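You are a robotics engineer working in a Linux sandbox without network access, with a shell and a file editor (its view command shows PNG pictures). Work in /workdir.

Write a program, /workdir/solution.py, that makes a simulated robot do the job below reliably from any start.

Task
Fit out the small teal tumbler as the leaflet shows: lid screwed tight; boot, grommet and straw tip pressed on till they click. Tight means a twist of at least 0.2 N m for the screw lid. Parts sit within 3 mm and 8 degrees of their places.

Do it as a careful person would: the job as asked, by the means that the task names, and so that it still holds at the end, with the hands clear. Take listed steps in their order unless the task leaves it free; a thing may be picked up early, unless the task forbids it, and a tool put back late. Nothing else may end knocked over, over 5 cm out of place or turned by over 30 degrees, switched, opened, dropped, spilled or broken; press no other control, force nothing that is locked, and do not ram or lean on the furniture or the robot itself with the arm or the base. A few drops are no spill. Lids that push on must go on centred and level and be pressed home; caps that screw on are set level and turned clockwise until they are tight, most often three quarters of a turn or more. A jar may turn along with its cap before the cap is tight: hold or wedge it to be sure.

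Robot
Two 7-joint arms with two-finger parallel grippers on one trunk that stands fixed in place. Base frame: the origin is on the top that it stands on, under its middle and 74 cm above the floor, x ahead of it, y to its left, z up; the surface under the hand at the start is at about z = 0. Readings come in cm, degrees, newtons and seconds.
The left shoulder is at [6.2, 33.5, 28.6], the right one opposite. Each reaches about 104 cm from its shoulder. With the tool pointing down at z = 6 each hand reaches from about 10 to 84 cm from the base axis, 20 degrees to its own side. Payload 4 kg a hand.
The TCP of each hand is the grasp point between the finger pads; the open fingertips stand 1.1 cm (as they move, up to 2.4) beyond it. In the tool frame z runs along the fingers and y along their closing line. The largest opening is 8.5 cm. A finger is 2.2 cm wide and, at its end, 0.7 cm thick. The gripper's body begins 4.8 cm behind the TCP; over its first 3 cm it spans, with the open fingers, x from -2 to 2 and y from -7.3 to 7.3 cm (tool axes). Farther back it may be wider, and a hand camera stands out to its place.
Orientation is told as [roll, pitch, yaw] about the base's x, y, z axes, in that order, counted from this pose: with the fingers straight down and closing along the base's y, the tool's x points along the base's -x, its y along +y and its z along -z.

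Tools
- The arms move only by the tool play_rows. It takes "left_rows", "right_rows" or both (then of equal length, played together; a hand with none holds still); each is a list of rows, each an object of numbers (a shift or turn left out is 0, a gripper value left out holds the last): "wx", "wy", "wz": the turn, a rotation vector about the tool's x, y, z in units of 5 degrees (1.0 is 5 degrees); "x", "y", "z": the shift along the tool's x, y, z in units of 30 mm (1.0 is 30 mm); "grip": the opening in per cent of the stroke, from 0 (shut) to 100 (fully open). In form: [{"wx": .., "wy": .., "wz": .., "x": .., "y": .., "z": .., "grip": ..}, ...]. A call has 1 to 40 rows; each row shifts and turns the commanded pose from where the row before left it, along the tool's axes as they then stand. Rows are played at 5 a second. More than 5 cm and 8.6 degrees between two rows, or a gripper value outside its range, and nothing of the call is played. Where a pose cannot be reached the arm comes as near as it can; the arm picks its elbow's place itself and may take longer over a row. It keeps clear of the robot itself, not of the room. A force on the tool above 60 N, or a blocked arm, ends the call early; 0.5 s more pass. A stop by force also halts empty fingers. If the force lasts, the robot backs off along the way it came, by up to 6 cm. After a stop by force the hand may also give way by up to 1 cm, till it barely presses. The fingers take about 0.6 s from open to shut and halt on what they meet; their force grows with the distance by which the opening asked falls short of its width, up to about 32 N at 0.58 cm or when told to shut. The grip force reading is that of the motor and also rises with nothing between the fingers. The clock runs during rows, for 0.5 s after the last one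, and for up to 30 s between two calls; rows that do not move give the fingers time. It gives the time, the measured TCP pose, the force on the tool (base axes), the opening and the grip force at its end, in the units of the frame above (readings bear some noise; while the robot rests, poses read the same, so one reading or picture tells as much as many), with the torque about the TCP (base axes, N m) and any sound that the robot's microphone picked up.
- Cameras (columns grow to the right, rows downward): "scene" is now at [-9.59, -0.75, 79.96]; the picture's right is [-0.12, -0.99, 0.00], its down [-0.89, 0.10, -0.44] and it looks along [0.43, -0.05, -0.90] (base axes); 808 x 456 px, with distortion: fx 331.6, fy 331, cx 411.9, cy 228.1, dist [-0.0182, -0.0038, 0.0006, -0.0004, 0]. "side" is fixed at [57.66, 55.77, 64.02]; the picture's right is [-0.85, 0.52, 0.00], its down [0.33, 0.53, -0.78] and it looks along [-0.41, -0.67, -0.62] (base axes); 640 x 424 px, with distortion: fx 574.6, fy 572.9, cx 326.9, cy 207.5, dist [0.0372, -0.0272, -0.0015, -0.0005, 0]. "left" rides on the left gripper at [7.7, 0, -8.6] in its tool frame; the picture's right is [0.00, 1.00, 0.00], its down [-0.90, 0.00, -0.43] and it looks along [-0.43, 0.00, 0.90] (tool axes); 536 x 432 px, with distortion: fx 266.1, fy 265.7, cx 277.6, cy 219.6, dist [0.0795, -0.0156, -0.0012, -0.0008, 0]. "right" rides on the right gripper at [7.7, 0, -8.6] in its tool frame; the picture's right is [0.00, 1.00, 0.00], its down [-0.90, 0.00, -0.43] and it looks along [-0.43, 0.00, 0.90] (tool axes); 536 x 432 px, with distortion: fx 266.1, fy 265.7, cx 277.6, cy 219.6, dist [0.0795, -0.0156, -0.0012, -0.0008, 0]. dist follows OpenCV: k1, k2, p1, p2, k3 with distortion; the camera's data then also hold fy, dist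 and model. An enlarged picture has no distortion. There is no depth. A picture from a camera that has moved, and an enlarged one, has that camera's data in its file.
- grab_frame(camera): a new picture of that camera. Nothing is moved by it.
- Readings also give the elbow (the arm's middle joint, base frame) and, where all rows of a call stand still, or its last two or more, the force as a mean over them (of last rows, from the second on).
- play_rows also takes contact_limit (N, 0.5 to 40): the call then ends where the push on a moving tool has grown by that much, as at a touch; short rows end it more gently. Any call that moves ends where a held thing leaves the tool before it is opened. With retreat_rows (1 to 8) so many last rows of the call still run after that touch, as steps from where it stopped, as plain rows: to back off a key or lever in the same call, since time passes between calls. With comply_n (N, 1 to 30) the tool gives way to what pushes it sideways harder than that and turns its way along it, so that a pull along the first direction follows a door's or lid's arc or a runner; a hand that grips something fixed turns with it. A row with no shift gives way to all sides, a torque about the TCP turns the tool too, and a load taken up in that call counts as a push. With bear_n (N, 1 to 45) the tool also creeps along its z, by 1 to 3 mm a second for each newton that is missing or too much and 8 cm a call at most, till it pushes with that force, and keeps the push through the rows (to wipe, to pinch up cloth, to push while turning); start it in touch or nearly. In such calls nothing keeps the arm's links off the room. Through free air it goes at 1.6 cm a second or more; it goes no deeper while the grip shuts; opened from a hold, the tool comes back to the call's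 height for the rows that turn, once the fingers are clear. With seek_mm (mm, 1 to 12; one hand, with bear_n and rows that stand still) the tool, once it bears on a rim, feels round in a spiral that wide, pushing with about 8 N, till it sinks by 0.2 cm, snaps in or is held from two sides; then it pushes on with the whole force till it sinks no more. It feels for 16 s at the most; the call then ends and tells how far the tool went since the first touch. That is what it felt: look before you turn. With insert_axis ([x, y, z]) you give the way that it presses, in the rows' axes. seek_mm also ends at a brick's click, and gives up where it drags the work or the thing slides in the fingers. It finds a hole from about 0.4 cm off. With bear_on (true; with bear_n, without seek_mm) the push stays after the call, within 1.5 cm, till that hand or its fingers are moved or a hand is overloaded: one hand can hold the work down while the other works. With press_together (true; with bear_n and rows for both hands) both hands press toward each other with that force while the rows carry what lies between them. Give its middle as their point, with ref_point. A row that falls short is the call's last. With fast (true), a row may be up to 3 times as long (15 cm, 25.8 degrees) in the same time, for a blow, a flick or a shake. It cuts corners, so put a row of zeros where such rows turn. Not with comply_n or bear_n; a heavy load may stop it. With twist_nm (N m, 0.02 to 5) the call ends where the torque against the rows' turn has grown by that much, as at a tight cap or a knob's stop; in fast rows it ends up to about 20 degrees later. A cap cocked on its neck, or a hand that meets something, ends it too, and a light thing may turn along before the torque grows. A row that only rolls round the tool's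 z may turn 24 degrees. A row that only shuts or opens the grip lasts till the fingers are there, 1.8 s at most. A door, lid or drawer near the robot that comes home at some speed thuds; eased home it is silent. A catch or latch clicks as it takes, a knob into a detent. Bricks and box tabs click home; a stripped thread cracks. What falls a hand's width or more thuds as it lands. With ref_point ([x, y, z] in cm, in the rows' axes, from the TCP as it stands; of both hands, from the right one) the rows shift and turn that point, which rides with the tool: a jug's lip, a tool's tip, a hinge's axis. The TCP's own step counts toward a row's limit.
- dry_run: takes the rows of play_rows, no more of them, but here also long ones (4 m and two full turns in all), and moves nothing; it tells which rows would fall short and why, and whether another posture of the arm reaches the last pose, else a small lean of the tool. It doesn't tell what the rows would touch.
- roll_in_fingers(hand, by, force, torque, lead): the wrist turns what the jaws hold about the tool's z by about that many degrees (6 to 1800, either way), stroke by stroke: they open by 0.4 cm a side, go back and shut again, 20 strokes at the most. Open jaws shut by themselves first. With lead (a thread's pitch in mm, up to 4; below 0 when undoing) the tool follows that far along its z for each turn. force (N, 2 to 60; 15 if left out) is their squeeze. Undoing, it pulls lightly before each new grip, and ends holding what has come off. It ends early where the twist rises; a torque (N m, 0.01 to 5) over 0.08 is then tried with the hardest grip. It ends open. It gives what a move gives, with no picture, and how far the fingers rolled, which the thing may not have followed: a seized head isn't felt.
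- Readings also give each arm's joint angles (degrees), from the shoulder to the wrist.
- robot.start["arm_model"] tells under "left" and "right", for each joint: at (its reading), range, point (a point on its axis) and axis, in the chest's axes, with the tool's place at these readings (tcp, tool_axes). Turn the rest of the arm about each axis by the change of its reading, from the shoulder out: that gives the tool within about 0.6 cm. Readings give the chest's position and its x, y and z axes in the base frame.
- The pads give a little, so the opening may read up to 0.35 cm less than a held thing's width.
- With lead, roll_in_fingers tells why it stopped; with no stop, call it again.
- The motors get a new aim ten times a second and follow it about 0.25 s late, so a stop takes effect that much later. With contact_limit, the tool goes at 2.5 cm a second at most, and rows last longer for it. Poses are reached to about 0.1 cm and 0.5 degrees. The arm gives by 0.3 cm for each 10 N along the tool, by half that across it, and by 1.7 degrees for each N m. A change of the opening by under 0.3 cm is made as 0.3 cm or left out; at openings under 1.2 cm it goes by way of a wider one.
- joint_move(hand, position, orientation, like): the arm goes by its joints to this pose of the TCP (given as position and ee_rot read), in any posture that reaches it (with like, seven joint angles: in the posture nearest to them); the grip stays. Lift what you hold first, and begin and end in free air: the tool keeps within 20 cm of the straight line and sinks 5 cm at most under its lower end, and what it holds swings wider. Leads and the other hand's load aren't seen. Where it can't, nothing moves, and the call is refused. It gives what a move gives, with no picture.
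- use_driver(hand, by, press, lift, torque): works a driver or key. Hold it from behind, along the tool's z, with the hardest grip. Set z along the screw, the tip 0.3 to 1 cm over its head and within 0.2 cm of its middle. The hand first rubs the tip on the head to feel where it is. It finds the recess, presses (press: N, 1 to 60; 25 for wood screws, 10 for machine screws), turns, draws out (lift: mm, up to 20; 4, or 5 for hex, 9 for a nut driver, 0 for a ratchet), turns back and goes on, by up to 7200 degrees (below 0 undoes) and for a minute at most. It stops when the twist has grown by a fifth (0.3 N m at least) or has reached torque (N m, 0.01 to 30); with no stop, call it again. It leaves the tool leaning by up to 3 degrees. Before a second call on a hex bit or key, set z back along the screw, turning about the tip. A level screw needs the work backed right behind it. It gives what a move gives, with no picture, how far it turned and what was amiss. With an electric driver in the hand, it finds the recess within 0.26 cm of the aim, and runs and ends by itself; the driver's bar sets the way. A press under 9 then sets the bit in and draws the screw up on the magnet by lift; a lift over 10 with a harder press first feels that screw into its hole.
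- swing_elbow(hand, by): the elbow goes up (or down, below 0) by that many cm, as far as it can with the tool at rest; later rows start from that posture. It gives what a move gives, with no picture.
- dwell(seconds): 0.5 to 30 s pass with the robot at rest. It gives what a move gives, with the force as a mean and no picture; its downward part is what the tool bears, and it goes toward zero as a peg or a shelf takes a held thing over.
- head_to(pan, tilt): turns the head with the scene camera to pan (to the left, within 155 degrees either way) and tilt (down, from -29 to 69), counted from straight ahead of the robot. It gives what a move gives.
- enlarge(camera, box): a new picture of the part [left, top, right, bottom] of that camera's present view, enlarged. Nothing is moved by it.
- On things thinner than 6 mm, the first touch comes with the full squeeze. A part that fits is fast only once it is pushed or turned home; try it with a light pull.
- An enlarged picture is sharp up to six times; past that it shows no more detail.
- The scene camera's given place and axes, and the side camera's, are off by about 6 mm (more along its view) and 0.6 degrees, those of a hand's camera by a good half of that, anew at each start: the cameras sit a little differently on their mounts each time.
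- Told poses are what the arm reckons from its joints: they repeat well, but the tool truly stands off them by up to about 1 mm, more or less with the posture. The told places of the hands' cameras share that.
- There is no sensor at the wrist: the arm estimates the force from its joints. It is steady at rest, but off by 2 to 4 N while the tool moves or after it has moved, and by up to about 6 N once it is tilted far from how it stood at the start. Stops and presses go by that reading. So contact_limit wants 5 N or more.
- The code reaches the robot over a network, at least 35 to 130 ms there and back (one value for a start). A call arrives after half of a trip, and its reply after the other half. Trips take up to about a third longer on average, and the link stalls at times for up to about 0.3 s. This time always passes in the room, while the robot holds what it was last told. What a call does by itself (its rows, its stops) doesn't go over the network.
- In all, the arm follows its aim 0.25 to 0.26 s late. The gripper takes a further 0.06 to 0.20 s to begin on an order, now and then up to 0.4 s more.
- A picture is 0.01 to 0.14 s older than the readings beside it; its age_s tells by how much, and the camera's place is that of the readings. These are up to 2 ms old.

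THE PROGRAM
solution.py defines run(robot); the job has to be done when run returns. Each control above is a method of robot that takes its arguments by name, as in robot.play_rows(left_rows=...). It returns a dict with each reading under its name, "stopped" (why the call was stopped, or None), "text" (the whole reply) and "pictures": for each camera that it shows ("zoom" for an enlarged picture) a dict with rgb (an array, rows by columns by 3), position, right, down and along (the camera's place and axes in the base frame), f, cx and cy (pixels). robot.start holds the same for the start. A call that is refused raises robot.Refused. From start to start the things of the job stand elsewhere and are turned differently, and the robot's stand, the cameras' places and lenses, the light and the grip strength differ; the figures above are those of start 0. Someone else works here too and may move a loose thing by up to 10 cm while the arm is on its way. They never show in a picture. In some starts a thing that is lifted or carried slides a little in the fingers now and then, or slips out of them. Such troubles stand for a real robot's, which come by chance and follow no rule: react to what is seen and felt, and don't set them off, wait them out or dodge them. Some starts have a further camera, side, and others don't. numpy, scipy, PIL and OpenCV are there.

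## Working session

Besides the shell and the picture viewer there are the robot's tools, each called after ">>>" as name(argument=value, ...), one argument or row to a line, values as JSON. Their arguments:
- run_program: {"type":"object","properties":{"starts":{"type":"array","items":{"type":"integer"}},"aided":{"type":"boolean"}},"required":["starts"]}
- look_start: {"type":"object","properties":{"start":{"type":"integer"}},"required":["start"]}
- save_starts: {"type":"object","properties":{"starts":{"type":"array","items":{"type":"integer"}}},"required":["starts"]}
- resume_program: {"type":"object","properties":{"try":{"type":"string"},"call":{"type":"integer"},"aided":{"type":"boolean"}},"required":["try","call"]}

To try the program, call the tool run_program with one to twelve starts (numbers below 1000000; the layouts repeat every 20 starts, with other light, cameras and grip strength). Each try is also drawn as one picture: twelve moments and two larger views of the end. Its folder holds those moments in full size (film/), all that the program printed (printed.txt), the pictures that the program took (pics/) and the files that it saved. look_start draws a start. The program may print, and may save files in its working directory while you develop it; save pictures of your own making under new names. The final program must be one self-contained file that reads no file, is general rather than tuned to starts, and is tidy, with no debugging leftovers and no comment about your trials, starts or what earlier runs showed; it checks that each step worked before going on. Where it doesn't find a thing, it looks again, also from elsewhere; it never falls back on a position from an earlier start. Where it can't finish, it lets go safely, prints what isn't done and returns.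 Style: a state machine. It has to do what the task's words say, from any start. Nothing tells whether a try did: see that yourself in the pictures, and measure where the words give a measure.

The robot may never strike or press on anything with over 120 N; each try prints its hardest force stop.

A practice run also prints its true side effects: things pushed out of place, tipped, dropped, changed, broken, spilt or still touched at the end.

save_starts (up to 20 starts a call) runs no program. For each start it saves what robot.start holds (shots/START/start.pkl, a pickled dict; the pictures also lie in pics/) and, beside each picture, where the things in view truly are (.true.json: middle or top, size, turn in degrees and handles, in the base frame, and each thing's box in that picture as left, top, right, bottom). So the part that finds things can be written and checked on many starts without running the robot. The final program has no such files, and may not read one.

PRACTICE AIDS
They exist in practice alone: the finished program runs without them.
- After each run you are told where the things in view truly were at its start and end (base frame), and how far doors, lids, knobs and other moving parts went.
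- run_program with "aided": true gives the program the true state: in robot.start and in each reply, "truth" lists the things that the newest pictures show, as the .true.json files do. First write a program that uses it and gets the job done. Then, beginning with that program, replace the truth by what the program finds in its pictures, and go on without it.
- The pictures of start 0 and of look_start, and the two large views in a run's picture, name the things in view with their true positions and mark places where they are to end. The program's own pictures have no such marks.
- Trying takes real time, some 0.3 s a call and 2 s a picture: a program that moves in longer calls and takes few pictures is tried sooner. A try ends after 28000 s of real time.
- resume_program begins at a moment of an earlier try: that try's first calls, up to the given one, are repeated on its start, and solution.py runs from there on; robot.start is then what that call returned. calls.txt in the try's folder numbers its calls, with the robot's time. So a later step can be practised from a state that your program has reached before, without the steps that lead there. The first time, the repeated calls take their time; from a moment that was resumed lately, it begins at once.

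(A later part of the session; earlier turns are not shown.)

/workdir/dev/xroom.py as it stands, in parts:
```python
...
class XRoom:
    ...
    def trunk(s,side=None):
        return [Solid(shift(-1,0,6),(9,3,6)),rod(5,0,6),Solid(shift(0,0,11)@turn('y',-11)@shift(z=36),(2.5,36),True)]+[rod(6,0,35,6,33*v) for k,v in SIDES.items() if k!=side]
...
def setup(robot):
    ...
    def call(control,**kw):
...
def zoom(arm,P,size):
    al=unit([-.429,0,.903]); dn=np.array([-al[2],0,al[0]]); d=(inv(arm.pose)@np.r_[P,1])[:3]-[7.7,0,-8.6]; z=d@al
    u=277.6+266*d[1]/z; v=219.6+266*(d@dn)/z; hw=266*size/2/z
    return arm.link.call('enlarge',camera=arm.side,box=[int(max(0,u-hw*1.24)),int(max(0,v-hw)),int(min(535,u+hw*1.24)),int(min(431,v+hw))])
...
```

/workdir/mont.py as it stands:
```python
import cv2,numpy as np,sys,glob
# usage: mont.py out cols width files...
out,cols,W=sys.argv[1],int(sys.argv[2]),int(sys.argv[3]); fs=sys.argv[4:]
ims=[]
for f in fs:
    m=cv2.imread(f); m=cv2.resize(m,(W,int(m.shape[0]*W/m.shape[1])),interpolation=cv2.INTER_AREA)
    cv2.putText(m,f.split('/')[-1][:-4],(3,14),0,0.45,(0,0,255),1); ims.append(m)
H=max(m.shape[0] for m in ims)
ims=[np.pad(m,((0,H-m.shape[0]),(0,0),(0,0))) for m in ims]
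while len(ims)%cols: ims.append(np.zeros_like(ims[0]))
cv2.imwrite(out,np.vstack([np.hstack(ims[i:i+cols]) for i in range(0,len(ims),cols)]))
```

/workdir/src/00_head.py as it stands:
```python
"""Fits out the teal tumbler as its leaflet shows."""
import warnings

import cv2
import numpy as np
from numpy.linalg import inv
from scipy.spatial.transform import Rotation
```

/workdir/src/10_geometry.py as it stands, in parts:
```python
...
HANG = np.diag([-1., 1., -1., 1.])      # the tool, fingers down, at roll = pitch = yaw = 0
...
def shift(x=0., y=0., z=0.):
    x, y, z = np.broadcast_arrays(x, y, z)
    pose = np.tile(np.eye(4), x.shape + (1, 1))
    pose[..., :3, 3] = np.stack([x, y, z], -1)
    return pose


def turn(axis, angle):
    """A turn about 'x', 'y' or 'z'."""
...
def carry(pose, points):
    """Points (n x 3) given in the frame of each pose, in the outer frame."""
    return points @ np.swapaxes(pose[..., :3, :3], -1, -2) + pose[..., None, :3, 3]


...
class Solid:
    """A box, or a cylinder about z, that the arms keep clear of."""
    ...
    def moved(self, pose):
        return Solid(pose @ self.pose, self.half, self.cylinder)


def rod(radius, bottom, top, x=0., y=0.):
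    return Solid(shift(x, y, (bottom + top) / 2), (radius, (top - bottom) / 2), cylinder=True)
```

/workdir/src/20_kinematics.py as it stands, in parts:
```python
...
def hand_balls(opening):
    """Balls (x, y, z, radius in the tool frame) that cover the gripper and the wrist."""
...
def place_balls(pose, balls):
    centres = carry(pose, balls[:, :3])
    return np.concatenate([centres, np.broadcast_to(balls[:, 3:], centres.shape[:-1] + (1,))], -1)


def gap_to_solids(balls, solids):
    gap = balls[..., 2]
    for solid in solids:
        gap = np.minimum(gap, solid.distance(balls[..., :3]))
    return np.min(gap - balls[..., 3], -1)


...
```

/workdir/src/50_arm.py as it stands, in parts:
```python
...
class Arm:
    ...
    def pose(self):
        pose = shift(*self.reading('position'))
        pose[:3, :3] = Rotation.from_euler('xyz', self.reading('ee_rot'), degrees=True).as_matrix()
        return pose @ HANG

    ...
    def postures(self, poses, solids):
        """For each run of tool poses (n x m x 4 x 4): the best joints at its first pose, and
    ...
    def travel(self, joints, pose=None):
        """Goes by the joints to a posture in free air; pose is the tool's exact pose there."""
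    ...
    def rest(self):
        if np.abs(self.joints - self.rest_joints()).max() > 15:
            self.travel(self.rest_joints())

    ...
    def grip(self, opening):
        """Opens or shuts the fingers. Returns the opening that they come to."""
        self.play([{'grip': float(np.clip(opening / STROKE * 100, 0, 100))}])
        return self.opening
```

View /workdir/w/m1.png

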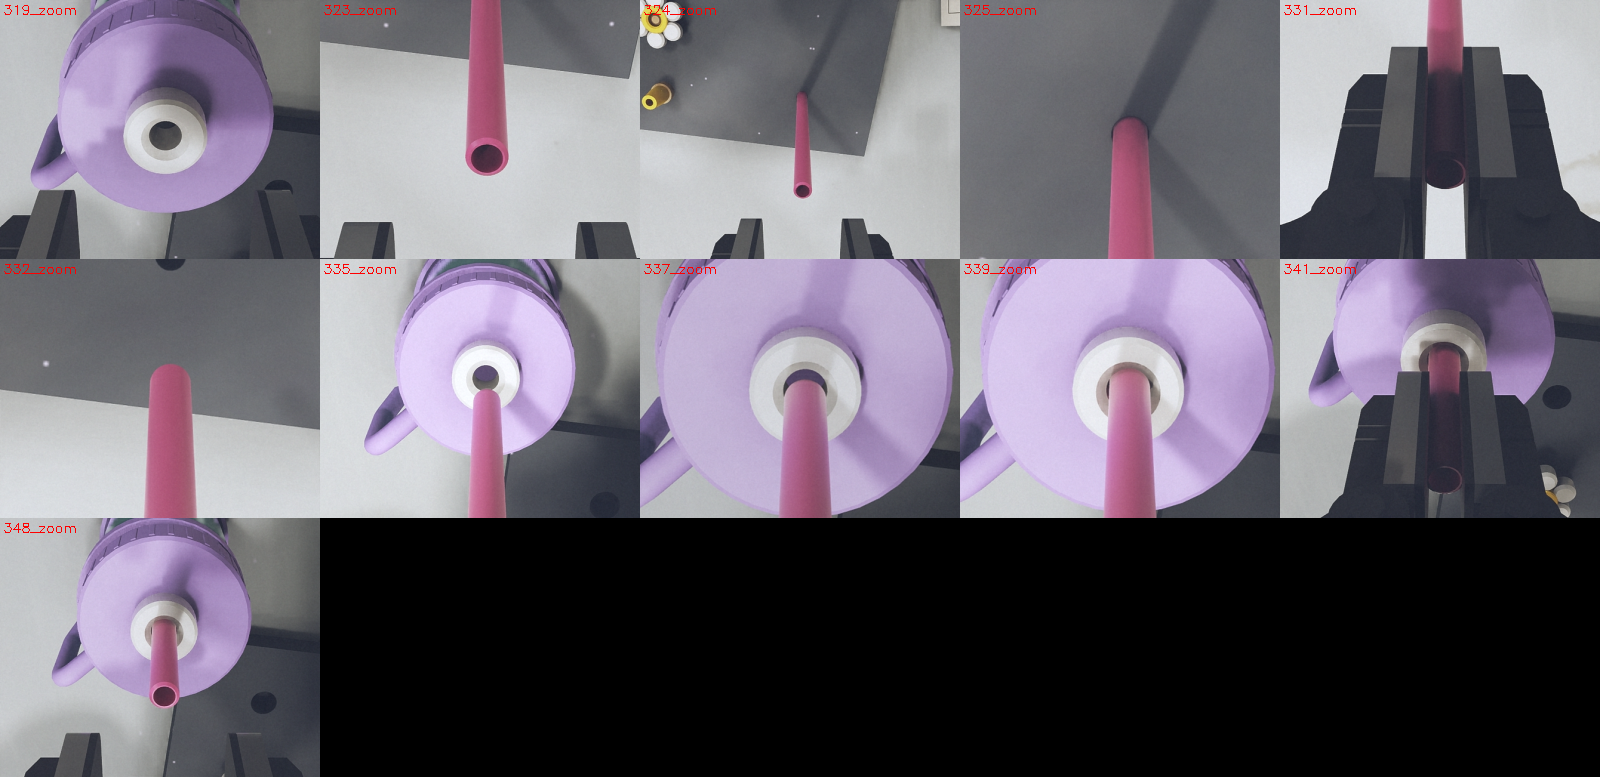

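```bash
cd /workdir; cut -c1-200 runs/015_start0/printed.txt | head -36; python mont.py w/m.png 5 320 runs/015_start0/pics/*zoom.png
```

```text
play r t=432.2 p=[21.37, -1.02, 24.64] r=[-0.1, 0.1, -100.0] F=[0.1, 0.8, -0.9] M=[-0.03, 0.12, -0.07] w=5.43 g=0.1  
goto right [ -9.  29. -68. 138.  45.  40. -21.] [0.47]
play r t=437.7 p=[23.82, -16.82, 4.77] r=[-0.1, 0.0, -108.0] F=[-0.1, 0.1, -1.6] M=[0.0, -0.03, 0.03] w=5.43 g=0.0  
play r t=438.8 p=[23.82, -16.82, 4.77] r=[-0.1, 0.0, -108.0] F=[-0.2, 0.0, -1.5] M=[0.01, -0.03, 0.01] w=3.51 g=31.3  
play r t=442.0 p=[23.77, -16.83, 10.82] r=[-0.1, 0.0, -108.0] F=[0.2, 0.0, 0.5] M=[0.04, 0.02, -0.07] w=3.51 g=32.3 {'contact_limit': 10} 
    truth daisy topper [23.8, -16.9, 9.2] yaw -108.0 tilt 2 [8.6, 9.9]
goto right [ -2.  25. -66.  85.  22.  85.  56.] [0.03]
goto left [-34.  51. -40. 133. -81.  61. 173.] [0.87]
    truth daisy topper [36.0, -6.0, 32.1] yaw -60.0 tilt 3 [31.5, 32.8]
play l t=460.0 p=[36.03, 4.95, 24.31] r=[130.5, 89.7, -139.4] F=[2.8, 1.3, 4.7] M=[0.8, -0.17, -0.28] w=7.88 g=0.0  
play r t=462.1 p=[35.98, -7.12, 33.32] r=[22.8, 33.7, -52.8] F=[-1.6, 0.9, 0.9] M=[-0.3, -0.04, -0.26] w=3.51 g=31.9  
play r t=464.1 p=[36.09, -6.01, 33.66] r=[0.0, -0.2, -59.9] F=[-0.5, -0.4, -1.2] M=[0.07, -0.09, 0.07] w=3.51 g=31.4  
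play l t=465.7 p=[36.04, 13.02, 28.27] r=[-67.9, 90.0, 22.3] F=[5.3, 0.5, 2.5] M=[0.43, 0.1, -0.82] w=7.88 g=0.0  
goto right [ 13.  25. -71. 106.  26.  68. -21.] [0.03]
    truth drinking straw [21.4, -1.0, 10.1] yaw -107.0 tilt 0 [1.2, 19.0]
    truth daisy topper [21.4, -1.1, 22.7] yaw -108.0 tilt 2 [22.1, 23.3]
play r t=482.6 p=[21.37, -0.97, 21.68] r=[0.1, 0.0, -107.9] F=[0.1, -0.1, -0.2] M=[0.08, 0.03, 0.07] w=3.51 g=31.9  
    truth drinking straw [21.4, -1.0, 10.1] yaw -107.0 tilt 0 [1.2, 19.0]
    truth daisy topper [21.4, -1.0, 20.1] yaw -108.0 tilt 2 [19.5, 20.7]
play r t=487.1 p=[21.4, -0.93, 16.87] r=[0.1, 0.0, -107.9] F=[0.1, 0.5, -0.7] M=[0.0, -0.03, -0.01] w=3.51 g=32.2 {'contact_limit': 6} stopped in row 19 (right hand): the force on the tool changed by 
    truth drinking straw [21.4, -1.0, 10.1] yaw -107.0 tilt 0 [1.2, 19.0]
    truth daisy topper [21.4, -1.0, 15.3] yaw -108.0 tilt 2 [14.7, 15.9]
play r t=488.2 p=[21.41, -0.94, 16.87] r=[0.1, 0.0, -107.9] F=[-0.4, 0.2, -1.2] M=[-0.01, -0.07, -0.01] w=5.36 g=0.1  
play r t=489.8 p=[21.39, -1.02, 24.92] r=[0.1, 0.1, -107.9] F=[1.3, -0.6, -1.5] M=[0.15, 0.22, -0.12] w=5.41 g=0.0  
    truth drinking straw [21.4, -1.0, 10.1] yaw -107.0 tilt 0 [1.2, 19.0]
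    truth daisy topper [21.4, -1.0, 15.3] yaw -108.0 tilt 0 [14.7, 15.8]
cost [inf]
play l t=497.9 p=[35.99, 43.01, 38.0] r=[0.1, 0.0, 179.9] F=[1.3, 2.4, 1.4] M=[-0.23, 0.35, -0.03] w=2.99 g=0.1  
goto left [ 55.  51. -38.  73.  32.  66. 145.] [0.03]
play l t=509.2 p=[22.11, -22.12, 5.83] r=[-0.1, 0.1, -60.0] F=[1.1, 0.6, 1.3] M=[0.03, 0.23, 0.16] w=2.99 g=0.1  
play l t=510.2 p=[22.13, -22.12, 5.85] r=[-0.1, 0.1, -60.0] F=[1.6, 1.2, 1.1] M=[-0.06, 0.29, 0.14] w=1.27 g=31.4  
play l t=513.4 p=[22.1, -22.1, 11.88] r=[-0.1, 0.1, -60.0] F=[1.8, 2.4, 0.5] M=[-0.28, 0.37, -0.24] w=1.27 g=32.0 {'contact_limit': 10} 
    truth straw tip [22.0, -22.1, 9.9] yaw -108.0 tilt 1 [8.6, 11.3]
goto left [  31.   17.  -45.  102.   13.   66. -160.] [0.34]
    truth drinking straw [21.4, -1.0, 10.1] yaw -107.0 tilt 0 [1.2, 19.0]
    truth straw tip [21.3, -0.9, 23.2] yaw -148.0 tilt 1 [21.9, 24.6]
```

View /workdir/w/m.png

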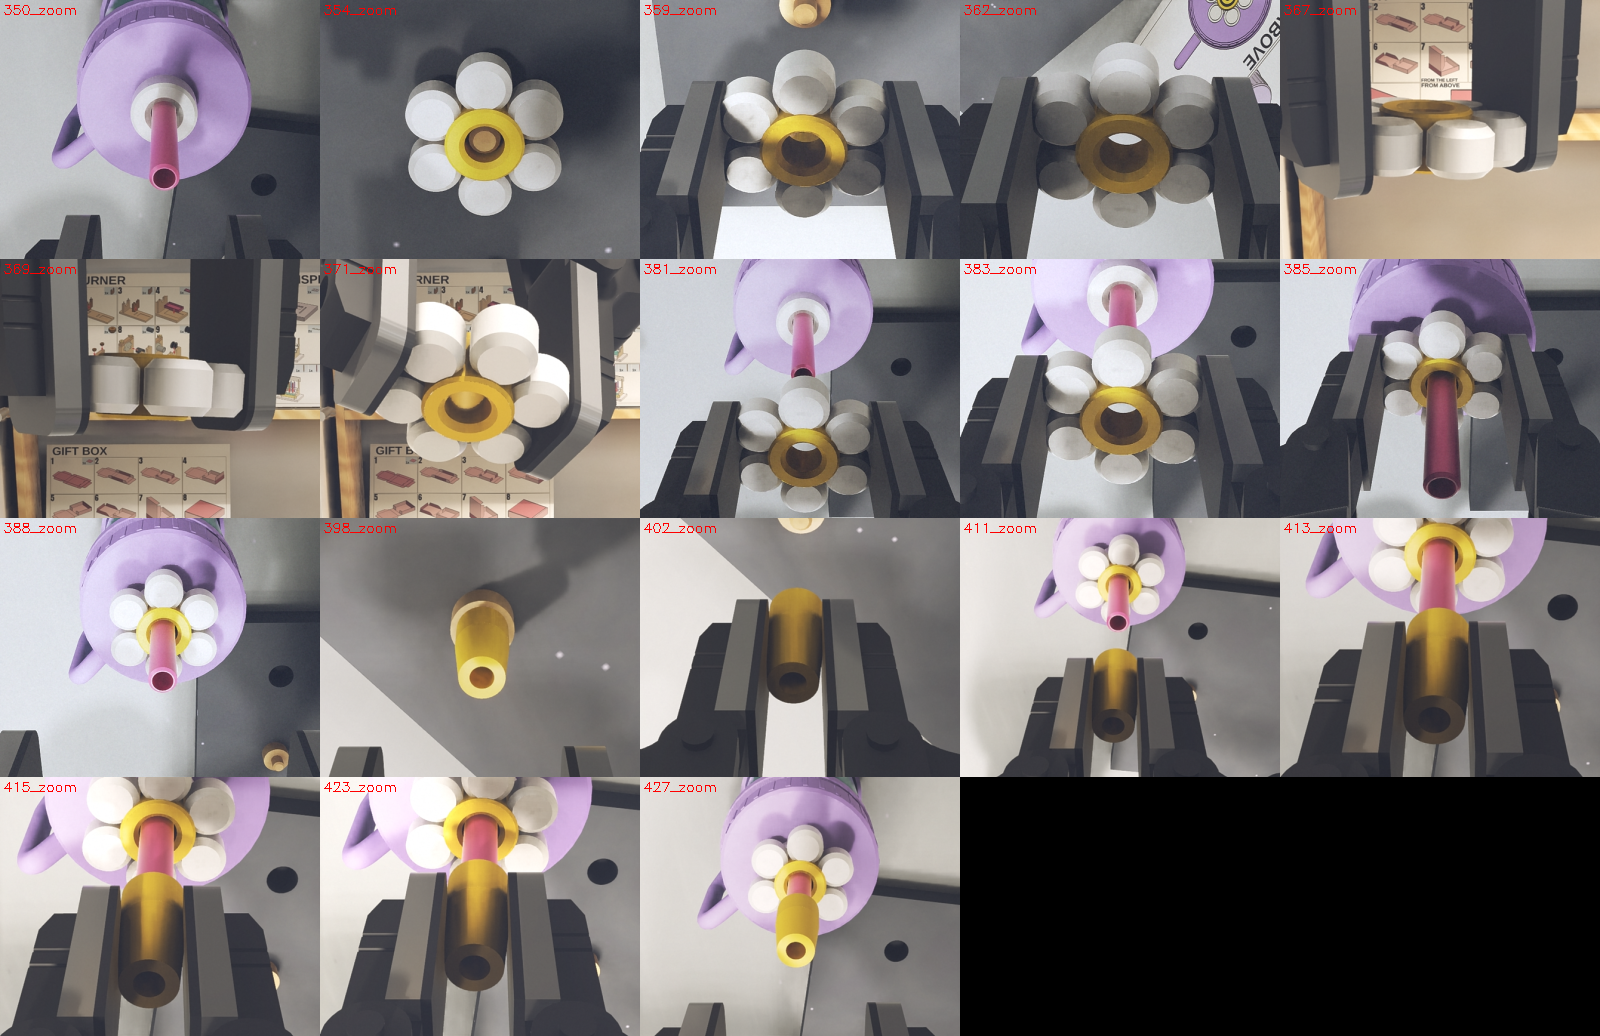

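```bash
cd /workdir; ls runs/003_start0/pics/*.png | xargs -n1 basename | tr '\n' ' '; grep -n "grip" runs/003_start0/printed.txt | cut -c1-220 | head; python mont.py w/m.png 3 536 runs/003_start0/pics/04[3-9]*.png runs/003_start0/pics/05[01]*.png
```

```text
000_left.png 000_right.png 000_scene.png 000_side.png 009_right.png 010_zoom.png 016_right.png 017_zoom.png 023_right.png 024_zoom.png 031_right.png 032_zoom.png 038_right.png 039_zoom.png 043_right.png 045_right.png 047_right.png 049_right.png 051_right.png 059_left.png 060_zoom.png 066_left.png 067_zoom.png 26:grip t=40.9 right p=[21.5, -1.45, 24.02] r=[0.1, -0.1, 0.4] F=[-0.5, -0.3, 0.0] M=[0.16, -0.02, -0.15] w=6.01 g=0.1 q=[8.3, 38.9, -89.6, 106.7, 40.2, 76.7, 71.7] stop=None
27:grip t=42.1 right p=[21.5, -1.45, 24.02] r=[0.1, -0.1, 0.4] F=[-0.5, -0.3, 0.0] M=[0.16, -0.01, -0.14] w=4.03 g=0.1 q=[8.3, 38.9, -89.6, 106.7, 40.2, 76.7, 71.6] stop=None
28:grip t=43.4 right p=[21.5, -1.45, 24.02] r=[0.1, -0.1, 0.4] F=[-0.5, -0.5, 0.0] M=[0.19, -0.02, -0.14] w=2.03 g=0.2 q=[8.3, 38.9, -89.6, 106.7, 40.2, 76.7, 71.6] stop=None
29:grip t=44.5 right p=[21.51, -1.45, 24.02] r=[0.1, -0.1, 0.4] F=[-0.5, -0.5, 0.0] M=[0.19, -0.01, -0.14] w=0.83 g=0.0 q=[8.3, 38.9, -89.6, 106.7, 40.2, 76.7, 71.6] stop=None
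30:grip t=45.7 right p=[21.5, -1.45, 24.02] r=[0.1, -0.1, 0.4] F=[-0.5, -0.3, 0.0] M=[0.16, 0.0, -0.16] w=0.0 g=25.8 q=[8.3, 38.9, -89.6, 106.7, 40.2, 76.7, 71.6] stop=None
31:grip t=47.2 right p=[21.51, -1.45, 24.02] r=[0.1, -0.1, 0.4] F=[-0.6, -0.3, 0.2] M=[0.16, -0.03, -0.13] w=8.53 g=0.0 q=[8.3, 38.9, -89.6, 106.7, 40.2, 76.7, 71.6] stop=None
```

View /workdir/w/m.png

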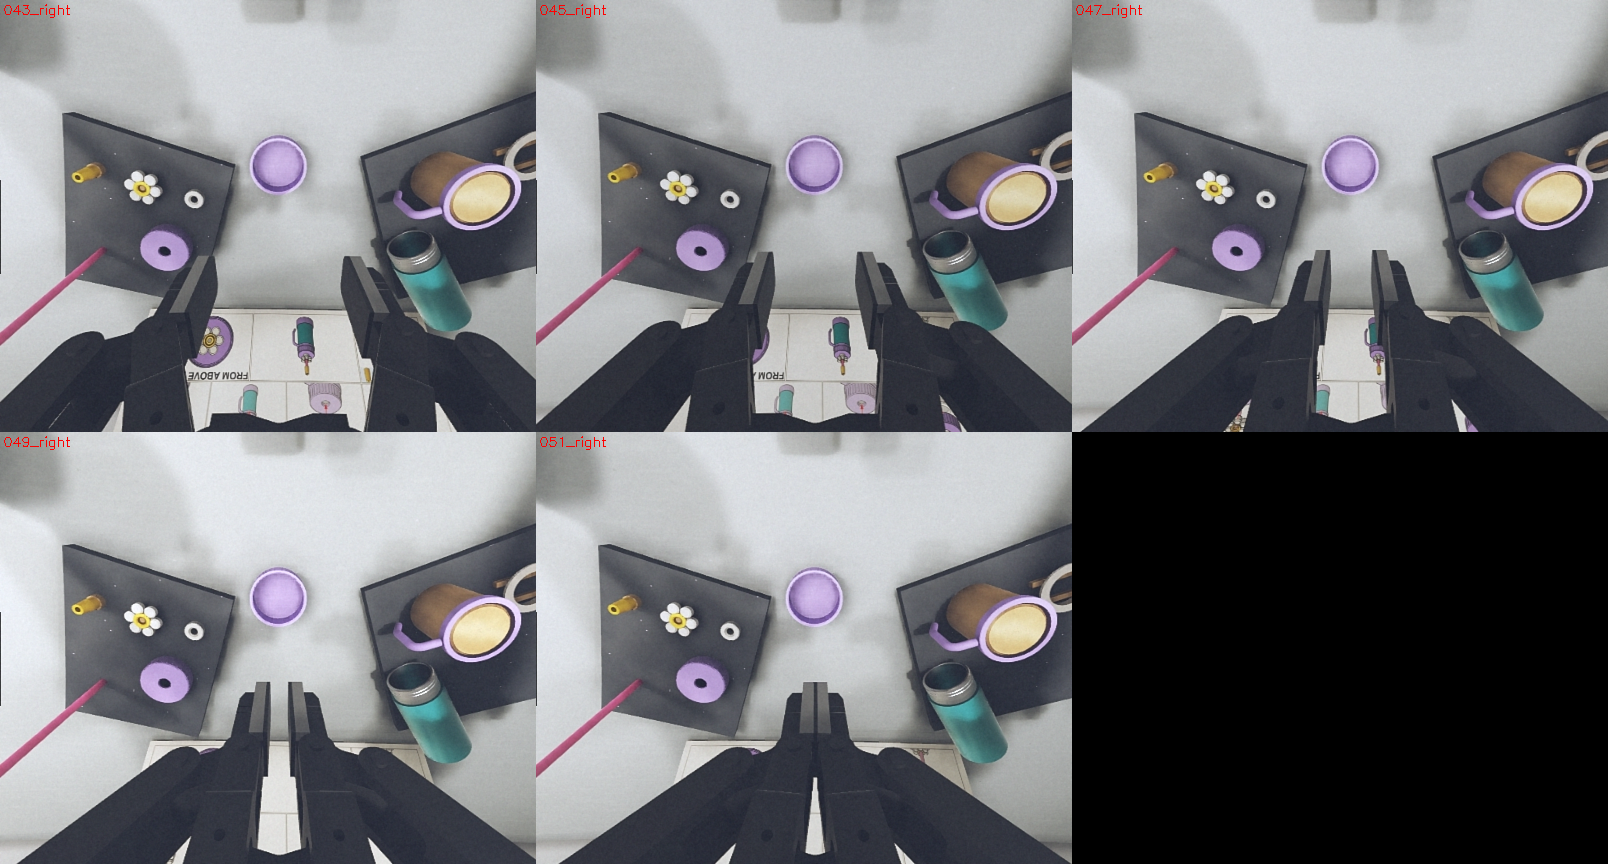

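```bash
cd /workdir; cat > dev/collect.py <<'E'
import pickle
def run(robot):
    link,room,L,R=setup(robot); Tr=room.T; data=[]
    P=lambda n: shift(*Tr[n]['centre'][:2],0)@turn('z',Tr[n]['yaw'])
    cb=P('cup parts board'); lb=P('lid parts board')
    x0=max(carry(b,np.array([[i*9.5,j*11,0] for i in(-1,1) for j in(-1,1)]))[:,0].max() for b in(cb,lb))+2
    sol=[Solid(cb@shift(z=.9),(9.5,11,.9)),Solid(lb@shift(z=.9),(9,11,.9)),rod(3.1,0,9.2,2.25,-6).moved(cb),rod(.4,0,18,4.5,5).moved(lb),
         Solid(P('small teal tumbler')@shift(z=4.6),(2.9,6.4,2.9)),Solid(shift(x0,0,0)@turn('y',32)@shift(5,0,16),(5,36,16)),Solid(shift(0,72,50),(100,10,50)),Solid(shift(72,0,50),(10,100,50))]
    room.solids=lambda: sol
    def keep(tag,r,arm=None,cam='zoom'):
        d=dict(tag=tag,pic=r['pictures'][cam],truth=dict(Tr))
        if arm: d.update(side=arm.side,tool=arm.pose,opening=arm.opening)
        data.append(d)
    for a in (L,R): a.rest()
    for a in (L,R):
        for w,box in ((8.5,[110,190,445,431]),(5,[160,200,395,390]),(1.5,[190,220,365,361])):
            a.grip(w); keep('fingers',link.call('enlarge',camera=a.side,box=box),a)
    link.call('head_to',pan=0,tilt=64)
    r=link.call('grab_frame',camera='scene'); keep('scene',r,cam='scene'); c=r['pictures']['scene']
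    for y in (19,-17):
        d=np.array([29,y,2])-c['position']; z=d@c['along']; u=c['cx']+c['f']*(d@c['right'])/z; v=c['cy']+c['f']*(d@c['down'])/z; hw=c['f']*31/z
        keep('tile',link.call('enlarge',camera='scene',box=[int(u-hw),int(v-hw*.564),int(u+hw),int(v+hw*.564)]))
    for n,size,top in (('silicone boot',6.4,2.6),('small teal tumbler',13,7.5),('ring handle',9,9.2),('seal ring',5.1,3.4),('screw lid',5.8,3.7),('straw grommet',2.1,2.7),('drinking straw',1,18),('daisy topper',3.8,3.7),('straw tip',2,5.2)):
        c=np.array(Tr[n]['centre']); p=np.r_[c[:2],Tr[n]['foot_top_z'][1]]
        H=shift(*p)@shift(z=7.5)@turn('z',np.arange(0,360,30.))@HANG
        best=[]
        for a in (L,R):
            q,cost=a.postures(H[:,None],sol); cost+=np.maximum(0,3-gap_to_solids(place_balls(H,hand_balls(8.5)),sol+room.trunk()))*2+np.abs(q-a.joints).max(1)/400
            i=np.argmin(cost); best.append((cost[i],a.side,a,q[i],H[i]))
        cost,_,a,q,h=min(best,key=lambda b:b[0])
        try:
            if np.linalg.norm(a.other.pose[:2,3]-p[:2])<35: a.other.rest()
            a.grip(min(8.5,size+2)); a.travel(q,h)
        except Trouble as e: print('TROUBLE',n,e); continue
        keep(n+' wide',zoom(a,p-[0,0,1],size+8),a); keep(n+' close',zoom(a,p-[0,0,.7],size*1.15+1.8),a)
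    pickle.dump(data,open('data.pkl','wb'))
E
cat src/00_head.py src/10_geometry.py src/20_kinematics.py src/50_arm.py dev/xroom.py dev/collect.py > solution.py
```

```text
(no output)
```

>>> run_program(
  starts=[0,3,4,7],
  aided=true,
)

```text
start 0: the program ran to its end; ended at 100 s after 78 calls; force stops 0; side effects: none; picture: runs/016_start0/film.png
truly, at the start (base frame, cm): silicone boot middle [21.5, -1.5, 1.3], turned -82.0 degrees; ring handle middle [23.3, 15.6, 5.9], turned -69.0 degrees; seal ring middle [20.3, 25.0, 2.9], turned -69.0 degrees; drinking straw middle [32.9, -24.4, 9.1], turned -108.0 degrees; daisy topper middle [23.8, -16.8, 3.2], turned -108.0 degrees; small teal tumbler middle [35.5, 17.6, 4.6], turned -57.0 degrees; screw lid middle [32.1, -15.8, 2.8], turned -73.0 degrees; straw grommet middle [25.4, -11.6, 2.0], turned -108.0 degrees; straw tip middle [22.1, -22.1, 3.9], turned -108.0 degrees; tumbler leaflet middle [54.3, -0.3, 13.3], turned -91.0 degrees; cup parts board middle [27.6, 21.1, 4.6], turned -69.0 degrees; lid parts board middle [29.5, -18.6, 1.7], turned -108.0 degrees
truly, at the end (base frame, cm): silicone boot middle [21.5, -1.5, 1.3], turned -82.0 degrees; ring handle middle [23.3, 15.6, 5.9], turned -69.0 degrees; seal ring middle [20.3, 25.0, 2.9], turned -69.0 degrees; drinking straw middle [32.9, -24.4, 9.1], turned -108.0 degrees; daisy topper middle [23.8, -16.8, 3.2], turned -108.0 degrees; small teal tumbler middle [35.5, 17.6, 4.6], turned -57.0 degrees; screw lid middle [32.1, -15.8, 2.8], turned -73.0 degrees; straw grommet middle [25.4, -11.6, 2.0], turned -108.0 degrees; straw tip middle [22.1, -22.1, 3.9], turned -108.0 degrees; lid parts board middle [29.5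, -18.6, 1.7], turned -108.0 degrees; tumbler leaflet middle [54.3, -0.3, 13.3], turned -91.0 degrees; cup parts board middle [27.6, 21.1, 4.6], turned -69.0 degrees
play l t=22.1 p=[35.97, 42.98, 38.0] r=[0.1, 0.2, -179.9] F=[0.7, 2.3, 0.6] M=[-0.1, 0.11, 0.1] w=8.53 g=0.1  
play l t=23.4 p=[35.97, 42.98, 38.0] r=[0.1, 0.2, -179.9] F=[0.8, 2.2, 0.4] M=[-0.1, 0.13, 0.1] w=5.04 g=0.0  
play l t=24.7 p=[35.97, 42.99, 38.0] r=[0.1, 0.2, -179.9] F=[0.6, 2.1, 0.5] M=[-0.09, 0.11, 0.11] w=1.51 g=0.1  
play r t=25.6 p=[35.96, -42.95, 37.96] r=[-0.2, -0.2, -179.7] F=[-0.2, -0.7, -1.4] M=[0.23, 0.16, -0.03] w=8.53 g=0.1  
play r t=26.8 p=[35.96, -42.95, 37.95] r=[-0.2, -0.2, 179.8] F=[0.1, -0.6, -1.3] M=[0.2, 0.19, -0.07] w=5.04 g=0.1  
play r t=28.1 p=[35.96, -42.95, 37.95] r=[-0.2, -0.2, 179.8] F=[0.2, -0.4, -1.4] M=[0.18, 0.22, -0.07] w=1.51 g=0.0  
play r t=31.0 p=[36.04, -42.98, 38.0] r=[-0.2, -0.2, 179.8] F=[0.0, -0.1, -1.6] M=[0.17, 0.19, 0.0] w=8.4 g=0.0  
play r t=39.7 p=[21.54, -1.47, 10.11] r=[0.0, 0.2, -0.1] F=[-0.4, -0.8, -0.8] M=[0.22, -0.09, 0.0] w=8.45 g=0.1  
play r t=44.5 p=[35.54, 17.6, 15.01] r=[-0.1, 0.0, -0.2] F=[-0.5, -1.2, -1.0] M=[0.13, -0.25, 0.09] w=8.45 g=0.0  
play r t=47.3 p=[23.3, 15.6, 16.67] r=[-0.1, 0.1, -0.2] F=[0.1, -0.7, 0.0] M=[0.2, 0.18, -0.02] w=7.12 g=0.1  
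play r t=57.2 p=[20.29, 25.01, 10.87] r=[0.0, 0.0, -90.0] F=[-0.1, -1.3, -0.4] M=[0.12, 0.06, 0.1] w=7.8 g=0.0  
play r t=64.1 p=[32.1, -15.84, 11.18] r=[0.0, 0.1, -119.9] F=[0.7, -1.3, -1.1] M=[0.37, 0.32, 0.07] w=4.11 g=0.0  
play r t=66.7 p=[25.34, -11.63, 10.16] r=[0.1, -0.1, -89.8] F=[-0.3, -1.4, -1.5] M=[0.33, 0.09, 0.03] w=3.04 g=0.1  
play r t=74.6 p=[32.86, -24.38, 25.47] r=[0.0, 0.0, -179.9] F=[0.7, -0.7, 0.0] M=[0.17, 0.1, 0.18] w=5.8 g=0.0  
play l t=89.5 p=[35.97, 42.98, 37.99] r=[0.1, 0.2, -179.9] F=[0.9, 2.3, -0.2] M=[-0.1, 0.13, 0.1] w=4.03 g=0.0

start 3: the program ran to its end; ended at 108 s after 78 calls; force stops 0; side effects: none; picture: runs/016_start3/film.png
truly, at the start (base frame, cm): silicone boot middle [18.8, -4.2, 1.3], turned -89.0 degrees; ring handle middle [20.4, 12.2, 5.9], turned -86.0 degrees; seal ring middle [20.2, 22.1, 2.9], turned -86.0 degrees; drinking straw middle [28.6, -28.1, 9.1], turned -106.0 degrees; daisy topper middle [19.2, -20.8, 3.2], turned -106.0 degrees; small teal tumbler middle [35.3, 10.7, 4.6], turned -6.0 degrees; screw lid middle [36.0, -15.6, 2.2], turned -9.0 degrees; straw grommet middle [20.7, -15.5, 2.0], turned -106.0 degrees; straw tip middle [17.7, -26.1, 3.9], turned -106.0 degrees; tumbler leaflet middle [51.0, -2.0, 13.3], turned -92.0 degrees; lid parts board middle [25.0, -22.5, 1.7], turned -106.0 degrees; cup parts board middle [26.1, 16.3, 4.6], turned -86.0 degrees; mica tub middle [56.5, -67.0, 3.5], turned -74.0 degrees
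truly, at the end (base frame, cm): silicone boot middle [18.8, -4.2, 1.3], turned -89.0 degrees; ring handle middle [20.4, 12.2, 5.9], turned -86.0 degrees; seal ring middle [20.2, 22.1, 2.9], turned -86.0 degrees; drinking straw middle [28.6, -28.1, 9.1], turned -106.0 degrees; daisy topper middle [19.2, -20.8, 3.2], turned -106.0 degrees; small teal tumbler middle [35.3, 10.7, 4.6], turned -6.0 degrees; screw lid middle [36.0, -15.6, 2.2], turned -9.0 degrees; straw grommet middle [20.7, -15.5, 2.0], turned -106.0 degrees; straw tip middle [17.7, -26.1, 3.9], turned -106.0 degrees; lid parts board middle [25.0, -22.5, 1.7], turned -106.0 degrees; tumbler leaflet middle [51.0, -2.0, 13.3], turned -92.0 degrees; cup parts board middle [26.1, 16.3, 4.6], turned -86.0 degrees
play l t=24.2 p=[36.01, 42.99, 37.95] r=[-0.2, -0.2, 179.9] F=[0.4, -2.7, 1.4] M=[0.53, -0.03, -0.03] w=8.52 g=0.1  
play l t=25.6 p=[36.0, 42.98, 38.0] r=[-0.2, -0.2, 179.9] F=[2.2, -2.7, -0.5] M=[0.51, 0.2, -0.03] w=5.04 g=0.1  
play l t=27.0 p=[36.0, 42.98, 38.0] r=[-0.2, -0.2, 179.9] F=[2.2, -2.8, -0.6] M=[0.52, 0.2, -0.04] w=1.52 g=0.1  
play r t=28.0 p=[35.96, -42.93, 37.98] r=[-0.1, -0.2, 180.0] F=[0.8, 0.9, 0.7] M=[-0.25, 0.23, -0.07] w=8.52 g=0.1  
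play r t=29.4 p=[35.96, -42.93, 37.98] r=[-0.1, -0.2, 180.0] F=[0.6, 1.2, 0.6] M=[-0.29, 0.17, -0.07] w=5.04 g=0.1  
play r t=30.8 p=[35.95, -42.93, 37.98] r=[-0.1, -0.2, 180.0] F=[0.6, 1.1, 0.5] M=[-0.28, 0.18, -0.07] w=1.52 g=0.1  
play r t=34.0 p=[35.95, -42.93, 37.97] r=[-0.1, -0.2, 180.0] F=[0.6, 1.0, 0.7] M=[-0.27, 0.18, -0.08] w=8.44 g=0.0  
play r t=43.2 p=[18.83, -4.22, 10.1] r=[-0.1, 0.1, -0.3] F=[0.5, 0.3, 0.5] M=[-0.1, 0.05, 0.1] w=8.44 g=0.0  
play r t=47.1 p=[35.27, 10.72, 15.01] r=[0.0, -0.1, -0.1] F=[-1.4, 0.1, -0.7] M=[0.04, -0.25, 0.03] w=8.44 g=0.0  
play r t=50.0 p=[20.45, 12.2, 16.71] r=[0.0, -0.1, 30.0] F=[1.3, 0.0, 0.1] M=[0.02, 0.19, 0.06] w=7.12 g=0.0  
play r t=55.0 p=[20.21, 22.06, 10.88] r=[0.0, 0.2, 60.2] F=[1.3, 0.7, 0.3] M=[-0.19, 0.25, -0.03] w=7.84 g=0.1  
play r t=62.2 p=[36.0, -15.58, 12.39] r=[0.2, 0.2, 0.1] F=[1.0, 1.6, 0.3] M=[-0.13, 0.32, 0.01] w=4.12 g=0.1  
play r t=66.1 p=[20.71, -15.52, 10.22] r=[-0.2, 0.0, 30.0] F=[0.7, 1.2, 1.2] M=[-0.18, 0.2, 0.14] w=3.04 g=0.1  
play l t=82.7 p=[36.0, 42.98, 37.99] r=[-0.2, -0.2, 179.9] F=[2.2, -2.5, -0.5] M=[0.47, 0.19, -0.05] w=5.76 g=0.2  
play l t=94.2 p=[19.23, -20.76, 11.19] r=[-0.1, -0.2, 0.2] F=[0.5, -0.8, -0.4] M=[0.25, 0.13, 0.02] w=3.96 g=0.0

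start 4: the program ran to its end; ended at 91 s after 74 calls; force stops 0; side effects: none; picture: runs/016_start4/film.png
truly, at the start (base frame, cm): silicone boot middle [24.0, -10.7, 1.3], turned -70.0 degrees; ring handle middle [23.5, 5.2, 5.9], turned -87.0 degrees; seal ring middle [23.5, 15.1, 2.9], turned -87.0 degrees; drinking straw middle [34.9, -33.9, 9.1], turned -85.0 degrees; daisy topper middle [23.6, -30.3, 3.2], turned -85.0 degrees; small teal tumbler middle [32.6, 11.7, 4.6], turned -78.0 degrees; screw lid middle [31.8, -19.8, 2.4], turned 68.0 degrees; straw grommet middle [25.7, -19.9, 0.8], turned -159.0 degrees; straw tip middle [24.0, -35.8, 3.9], turned -85.0 degrees; tumbler leaflet middle [53.2, -10.2, 13.3], turned -91.0 degrees; cup parts board middle [29.3, 9.1, 4.6], turned -87.0 degrees; lid parts board middle [29.5, -29.8, 1.7], turned -85.0 degrees; mica tub middle [61.5, -72.0, 3.5], turned -75.0 degrees
truly, at the end (base frame, cm): silicone boot middle [24.0, -10.7, 1.3], turned -70.0 degrees; ring handle middle [23.5, 5.2, 5.9], turned -87.0 degrees; seal ring middle [23.5, 15.1, 2.9], turned -87.0 degrees; drinking straw middle [34.9, -33.9, 9.1], turned -85.0 degrees; daisy topper middle [23.6, -30.3, 3.2], turned -85.0 degrees; small teal tumbler middle [32.6, 11.7, 4.6], turned -78.0 degrees; screw lid middle [31.8, -19.8, 2.4], turned 68.0 degrees; straw grommet middle [25.7, -19.9, 0.8], turned -159.0 degrees; straw tip middle [24.0, -35.8, 3.9], turned -85.0 degrees; lid parts board middle [29.5, -29.8, 1.7], turned -85.0 degrees; tumbler leaflet middle [53.2, -10.2, 13.3], turned -91.0 degrees
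play l t=20.0 p=[36.03, 42.95, 37.97] r=[0.2, -0.2, 179.8] F=[1.1, 1.2, -0.3] M=[-0.03, 0.01, -0.02] w=8.52 g=0.0  
play l t=21.3 p=[36.03, 42.95, 37.97] r=[0.2, -0.2, 179.8] F=[1.0, 1.2, -0.3] M=[-0.03, 0.01, -0.01] w=5.04 g=0.1  
play l t=22.6 p=[36.03, 42.94, 37.96] r=[0.2, -0.2, 179.8] F=[0.9, 1.2, -0.4] M=[-0.03, -0.01, -0.02] w=1.52 g=0.1  
play r t=23.6 p=[35.97, -42.98, 37.98] r=[0.0, -0.1, 179.9] F=[-0.5, 2.0, 1.6] M=[-0.19, -0.23, 0.0] w=8.52 g=0.0  
play r t=24.9 p=[35.97, -42.98, 37.98] r=[0.0, -0.1, 179.9] F=[-0.5, 1.9, 1.5] M=[-0.19, -0.22, 0.0] w=5.0 g=0.1  
play r t=26.3 p=[35.97, -42.98, 37.97] r=[0.0, -0.1, 179.9] F=[-0.4, 2.0, 1.5] M=[-0.19, -0.22, 0.0] w=1.52 g=0.1  
play r t=29.5 p=[35.97, -42.98, 37.96] r=[0.0, -0.1, 179.8] F=[-0.4, 2.0, 1.5] M=[-0.19, -0.22, 0.0] w=8.44 g=0.1  
play r t=37.8 p=[23.98, -10.7, 10.12] r=[-0.1, 0.1, -0.1] F=[-0.6, 1.6, 1.4] M=[-0.23, -0.13, 0.07] w=8.44 g=0.1  
play r t=42.6 p=[32.6, 11.68, 15.01] r=[0.0, -0.2, -0.2] F=[0.0, 0.5, 2.5] M=[-0.11, -0.1, -0.17] w=8.44 g=0.0  
play r t=45.5 p=[23.48, 5.2, 16.7] r=[0.2, 0.2, -0.2] F=[-1.4, 2.9, 0.2] M=[-0.4, -0.09, -0.09] w=7.12 g=0.1  
play r t=52.7 p=[23.52, 15.15, 10.86] r=[0.0, 0.0, -60.2] F=[-0.2, 2.6, 2.1] M=[-0.34, -0.08, 0.02] w=7.84 g=0.0  
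play r t=60.8 p=[31.84, -19.78, 12.83] r=[0.0, 0.2, -0.2] F=[-1.0, 1.3, 0.8] M=[-0.25, -0.05, -0.08] w=4.12 g=0.1  
play r t=63.7 p=[25.73, -19.87, 8.96] r=[0.2, 0.0, 30.0] F=[-1.0, 1.5, 2.3] M=[-0.27, -0.22, -0.08] w=3.04 g=0.0  
play l t=75.9 p=[36.03, 42.94, 37.96] r=[0.2, -0.2, 179.8] F=[1.0, 1.3, -0.3] M=[-0.04, -0.01, -0.03] w=5.8 g=0.1  
play l t=88.4 p=[23.6, -30.29, 11.19] r=[-0.1, 0.0, 60.0] F=[-1.2, 2.2, 0.6] M=[-0.3, -0.28, 0.12] w=3.96 g=0.1

start 7: the program ran to its end; ended at 112 s after 84 calls; force stops 0; side effects: none; picture: runs/016_start7/film.png
truly, at the start (base frame, cm): silicone boot middle [21.5, -4.1, 1.3], turned -84.0 degrees; ring handle middle [23.2, 8.9, 5.9], turned -87.0 degrees; seal ring middle [23.2, 18.9, 2.9], turned -87.0 degrees; drinking straw middle [34.7, -29.7, 9.1], turned -88.0 degrees; daisy topper middle [23.5, -25.7, 3.2], turned -88.0 degrees; small teal tumbler middle [32.5, 17.9, 4.6], turned -16.0 degrees; screw lid middle [31.5, -20.5, 2.8], turned 105.0 degrees; straw grommet middle [23.3, -20.2, 2.0], turned -88.0 degrees; straw tip middle [23.7, -31.2, 3.9], turned -88.0 degrees; tumbler leaflet middle [54.4, -15.0, 13.3], turned -96.0 degrees; cup parts board middle [29.0, 12.9, 4.6], turned -87.0 degrees; mica tub middle [61.5, -67.0, 3.5], turned -74.0 degrees; lid parts board middle [29.5, -25.4, 1.7], turned -88.0 degrees
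truly, at the end (base frame, cm): silicone boot middle [21.5, -4.1, 1.3], turned -84.0 degrees; ring handle middle [23.2, 8.9, 5.9], turned -87.0 degrees; seal ring middle [23.2, 18.9, 2.9], turned -87.0 degrees; drinking straw middle [34.7, -29.7, 9.1], turned -88.0 degrees; daisy topper middle [23.5, -25.7, 3.2], turned -88.0 degrees; small teal tumbler middle [32.5, 17.9, 4.6], turned -16.0 degrees; screw lid middle [31.5, -20.5, 2.8], turned 105.0 degrees; straw grommet middle [23.3, -20.2, 2.0], turned -88.0 degrees; straw tip middle [23.7, -31.2, 3.9], turned -88.0 degrees; lid parts board middle [29.5, -25.4, 1.7], turned -88.0 degrees; tumbler leaflet middle [54.4, -15.0, 13.3], turned -96.0 degrees
play l t=20.2 p=[36.01, 42.96, 37.99] r=[0.2, 0.0, 179.9] F=[-0.1, -0.3, 0.0] M=[0.03, 0.1, 0.11] w=8.51 g=0.0  
play l t=21.4 p=[36.01, 42.96, 37.99] r=[0.2, 0.0, 179.9] F=[-0.2, -0.3, 0.1] M=[0.05, 0.09, 0.11] w=5.04 g=0.1  
play l t=22.7 p=[36.01, 42.96, 37.98] r=[0.2, -0.1, 179.9] F=[-0.1, -0.3, 0.0] M=[0.03, 0.08, 0.13] w=1.51 g=0.1  
play r t=23.6 p=[35.99, -42.95, 38.01] r=[0.0, 0.2, 179.7] F=[1.7, -0.5, -1.2] M=[-0.13, -0.06, 0.11] w=8.51 g=0.1  
play r t=24.9 p=[35.98, -42.95, 38.01] r=[0.0, 0.2, -179.8] F=[1.1, -1.9, -1.2] M=[0.12, -0.12, 0.2] w=5.01 g=0.1  
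play r t=26.2 p=[35.98, -42.95, 38.0] r=[0.0, 0.2, -179.8] F=[1.1, -2.0, -1.1] M=[0.14, -0.12, 0.2] w=1.51 g=0.1  
play r t=29.2 p=[35.98, -42.95, 37.99] r=[0.0, 0.2, -179.8] F=[1.1, -2.0, -1.2] M=[0.13, -0.13, 0.2] w=8.43 g=0.1  
play r t=37.9 p=[21.49, -4.1, 10.07] r=[-0.1, 0.2, -0.1] F=[3.0, -0.9, -1.8] M=[0.12, 0.44, 0.08] w=8.43 g=0.1  
play r t=43.9 p=[32.51, 17.9, 15.01] r=[-0.1, 0.1, -0.1] F=[-0.2, 0.0, -1.0] M=[0.05, -0.08, 0.31] w=8.43 g=0.0  
play r t=47.0 p=[23.24, 8.89, 16.71] r=[0.0, 0.2, -0.1] F=[2.7, -0.1, -3.0] M=[-0.14, 0.3, 0.03] w=7.11 g=0.1  
play r t=54.0 p=[23.21, 18.92, 10.91] r=[-0.1, 0.0, -59.8] F=[1.9, -0.5, -0.9] M=[0.05, 0.01, 0.07] w=7.84 g=0.0  
play l t=68.5 p=[36.01, 42.96, 37.98] r=[0.2, -0.1, 179.9] F=[-0.1, -0.1, -0.5] M=[0.0, 0.08, 0.11] w=4.12 g=0.0  
play r t=89.5 p=[35.94, -42.99, 38.05] r=[-0.2, 0.2, -179.9] F=[2.1, 1.1, -0.9] M=[-0.19, 0.21, 0.11] w=3.05 g=0.1  
play l t=94.4 p=[35.99, 43.02, 37.95] r=[0.0, 0.2, -179.9] F=[0.5, -1.7, -1.1] M=[0.14, 0.09, 0.03] w=5.85 g=0.0  
play l t=106.5 p=[23.45, -25.66, 11.18] r=[0.0, 0.1, 0.2] F=[0.1, -0.7, -1.5] M=[-0.12, 0.04, 0.1] w=4.03 g=0.1
```

```bash
cd /workdir; ls runs/016_start0; python mont.py w/m.png 6 268 runs/016_start{0,3,4,7}/pics/0{09,11,13,15,17,19}_zoom.png 2>/dev/null || ls runs/016_start*/pics/*zoom.png | head -30; cat > w/dm.py <<'E'
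import pickle,sys,cv2,numpy as np,glob,re
def montage(ims,cols,W,labels=None):
    out=[]
    for i,m in enumerate(ims):
        m=cv2.resize(np.ascontiguousarray(m),(W,int(m.shape[0]*W/m.shape[1])),interpolation=cv2.INTER_AREA)
        if labels: cv2.putText(m,labels[i],(3,14),0,0.45,(255,0,0),1)
        out.append(m)
    H=max(m.shape[0] for m in out); out=[np.pad(m,((0,H-m.shape[0]),(0,0),(0,0))) for m in out]
    while len(out)%cols: out.append(np.zeros_like(out[0]))
    cv2.imwrite('/workdir/w/m.png',np.vstack([np.hstack(out[i:i+cols]) for i in range(0,len(out),cols)])[...,::-1])
if __name__=='__main__':
    pat,tag,cols,W=sys.argv[1:5]; ims=[];lab=[]
    for f in sorted(glob.glob(pat+'/data.pkl')):
        for d in pickle.load(open(f,'rb')):
            if re.search(tag,d['tag']): ims.append(d['pic']['rgb']); lab.append(f.split('start')[1].split('/')[0]+' '+d['tag'])
    montage(ims,int(cols),int(W),lab)
E
python w/dm.py 'runs/016*' fingers 6 268
```

```text
calls.txt
data.pkl
film
film.png
pics
printed.txt
solution.py
runs/016_start0/pics/014_zoom.png
runs/016_start0/pics/016_zoom.png
runs/016_start0/pics/018_zoom.png
runs/016_start0/pics/020_zoom.png
runs/016_start0/pics/023_zoom.png
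runs/016_start0/pics/025_zoom.png
runs/016_start0/pics/028_zoom.png
runs/016_start0/pics/029_zoom.png
runs/016_start0/pics/035_zoom.png
runs/016_start0/pics/036_zoom.png
runs/016_start0/pics/041_zoom.png
runs/016_start0/pics/042_zoom.png
runs/016_start0/pics/045_zoom.png
runs/016_start0/pics/046_zoom.png
runs/016_start0/pics/054_zoom.png
runs/016_start0/pics/055_zoom.png
runs/016_start0/pics/061_zoom.png
runs/016_start0/pics/062_zoom.png
runs/016_start0/pics/065_zoom.png
runs/016_start0/pics/067_zoom.png
runs/016_start0/pics/073_zoom.png
runs/016_start0/pics/074_zoom.png
runs/016_start0/pics/080_zoom.png
runs/016_start0/pics/081_zoom.png
runs/016_start0/pics/093_zoom.png
runs/016_start0/pics/094_zoom.png
runs/016_start3/pics/015_zoom.png
runs/016_start3/pics/017_zoom.png
runs/016_start3/pics/019_zoom.png
runs/016_start3/pics/021_zoom.png
```

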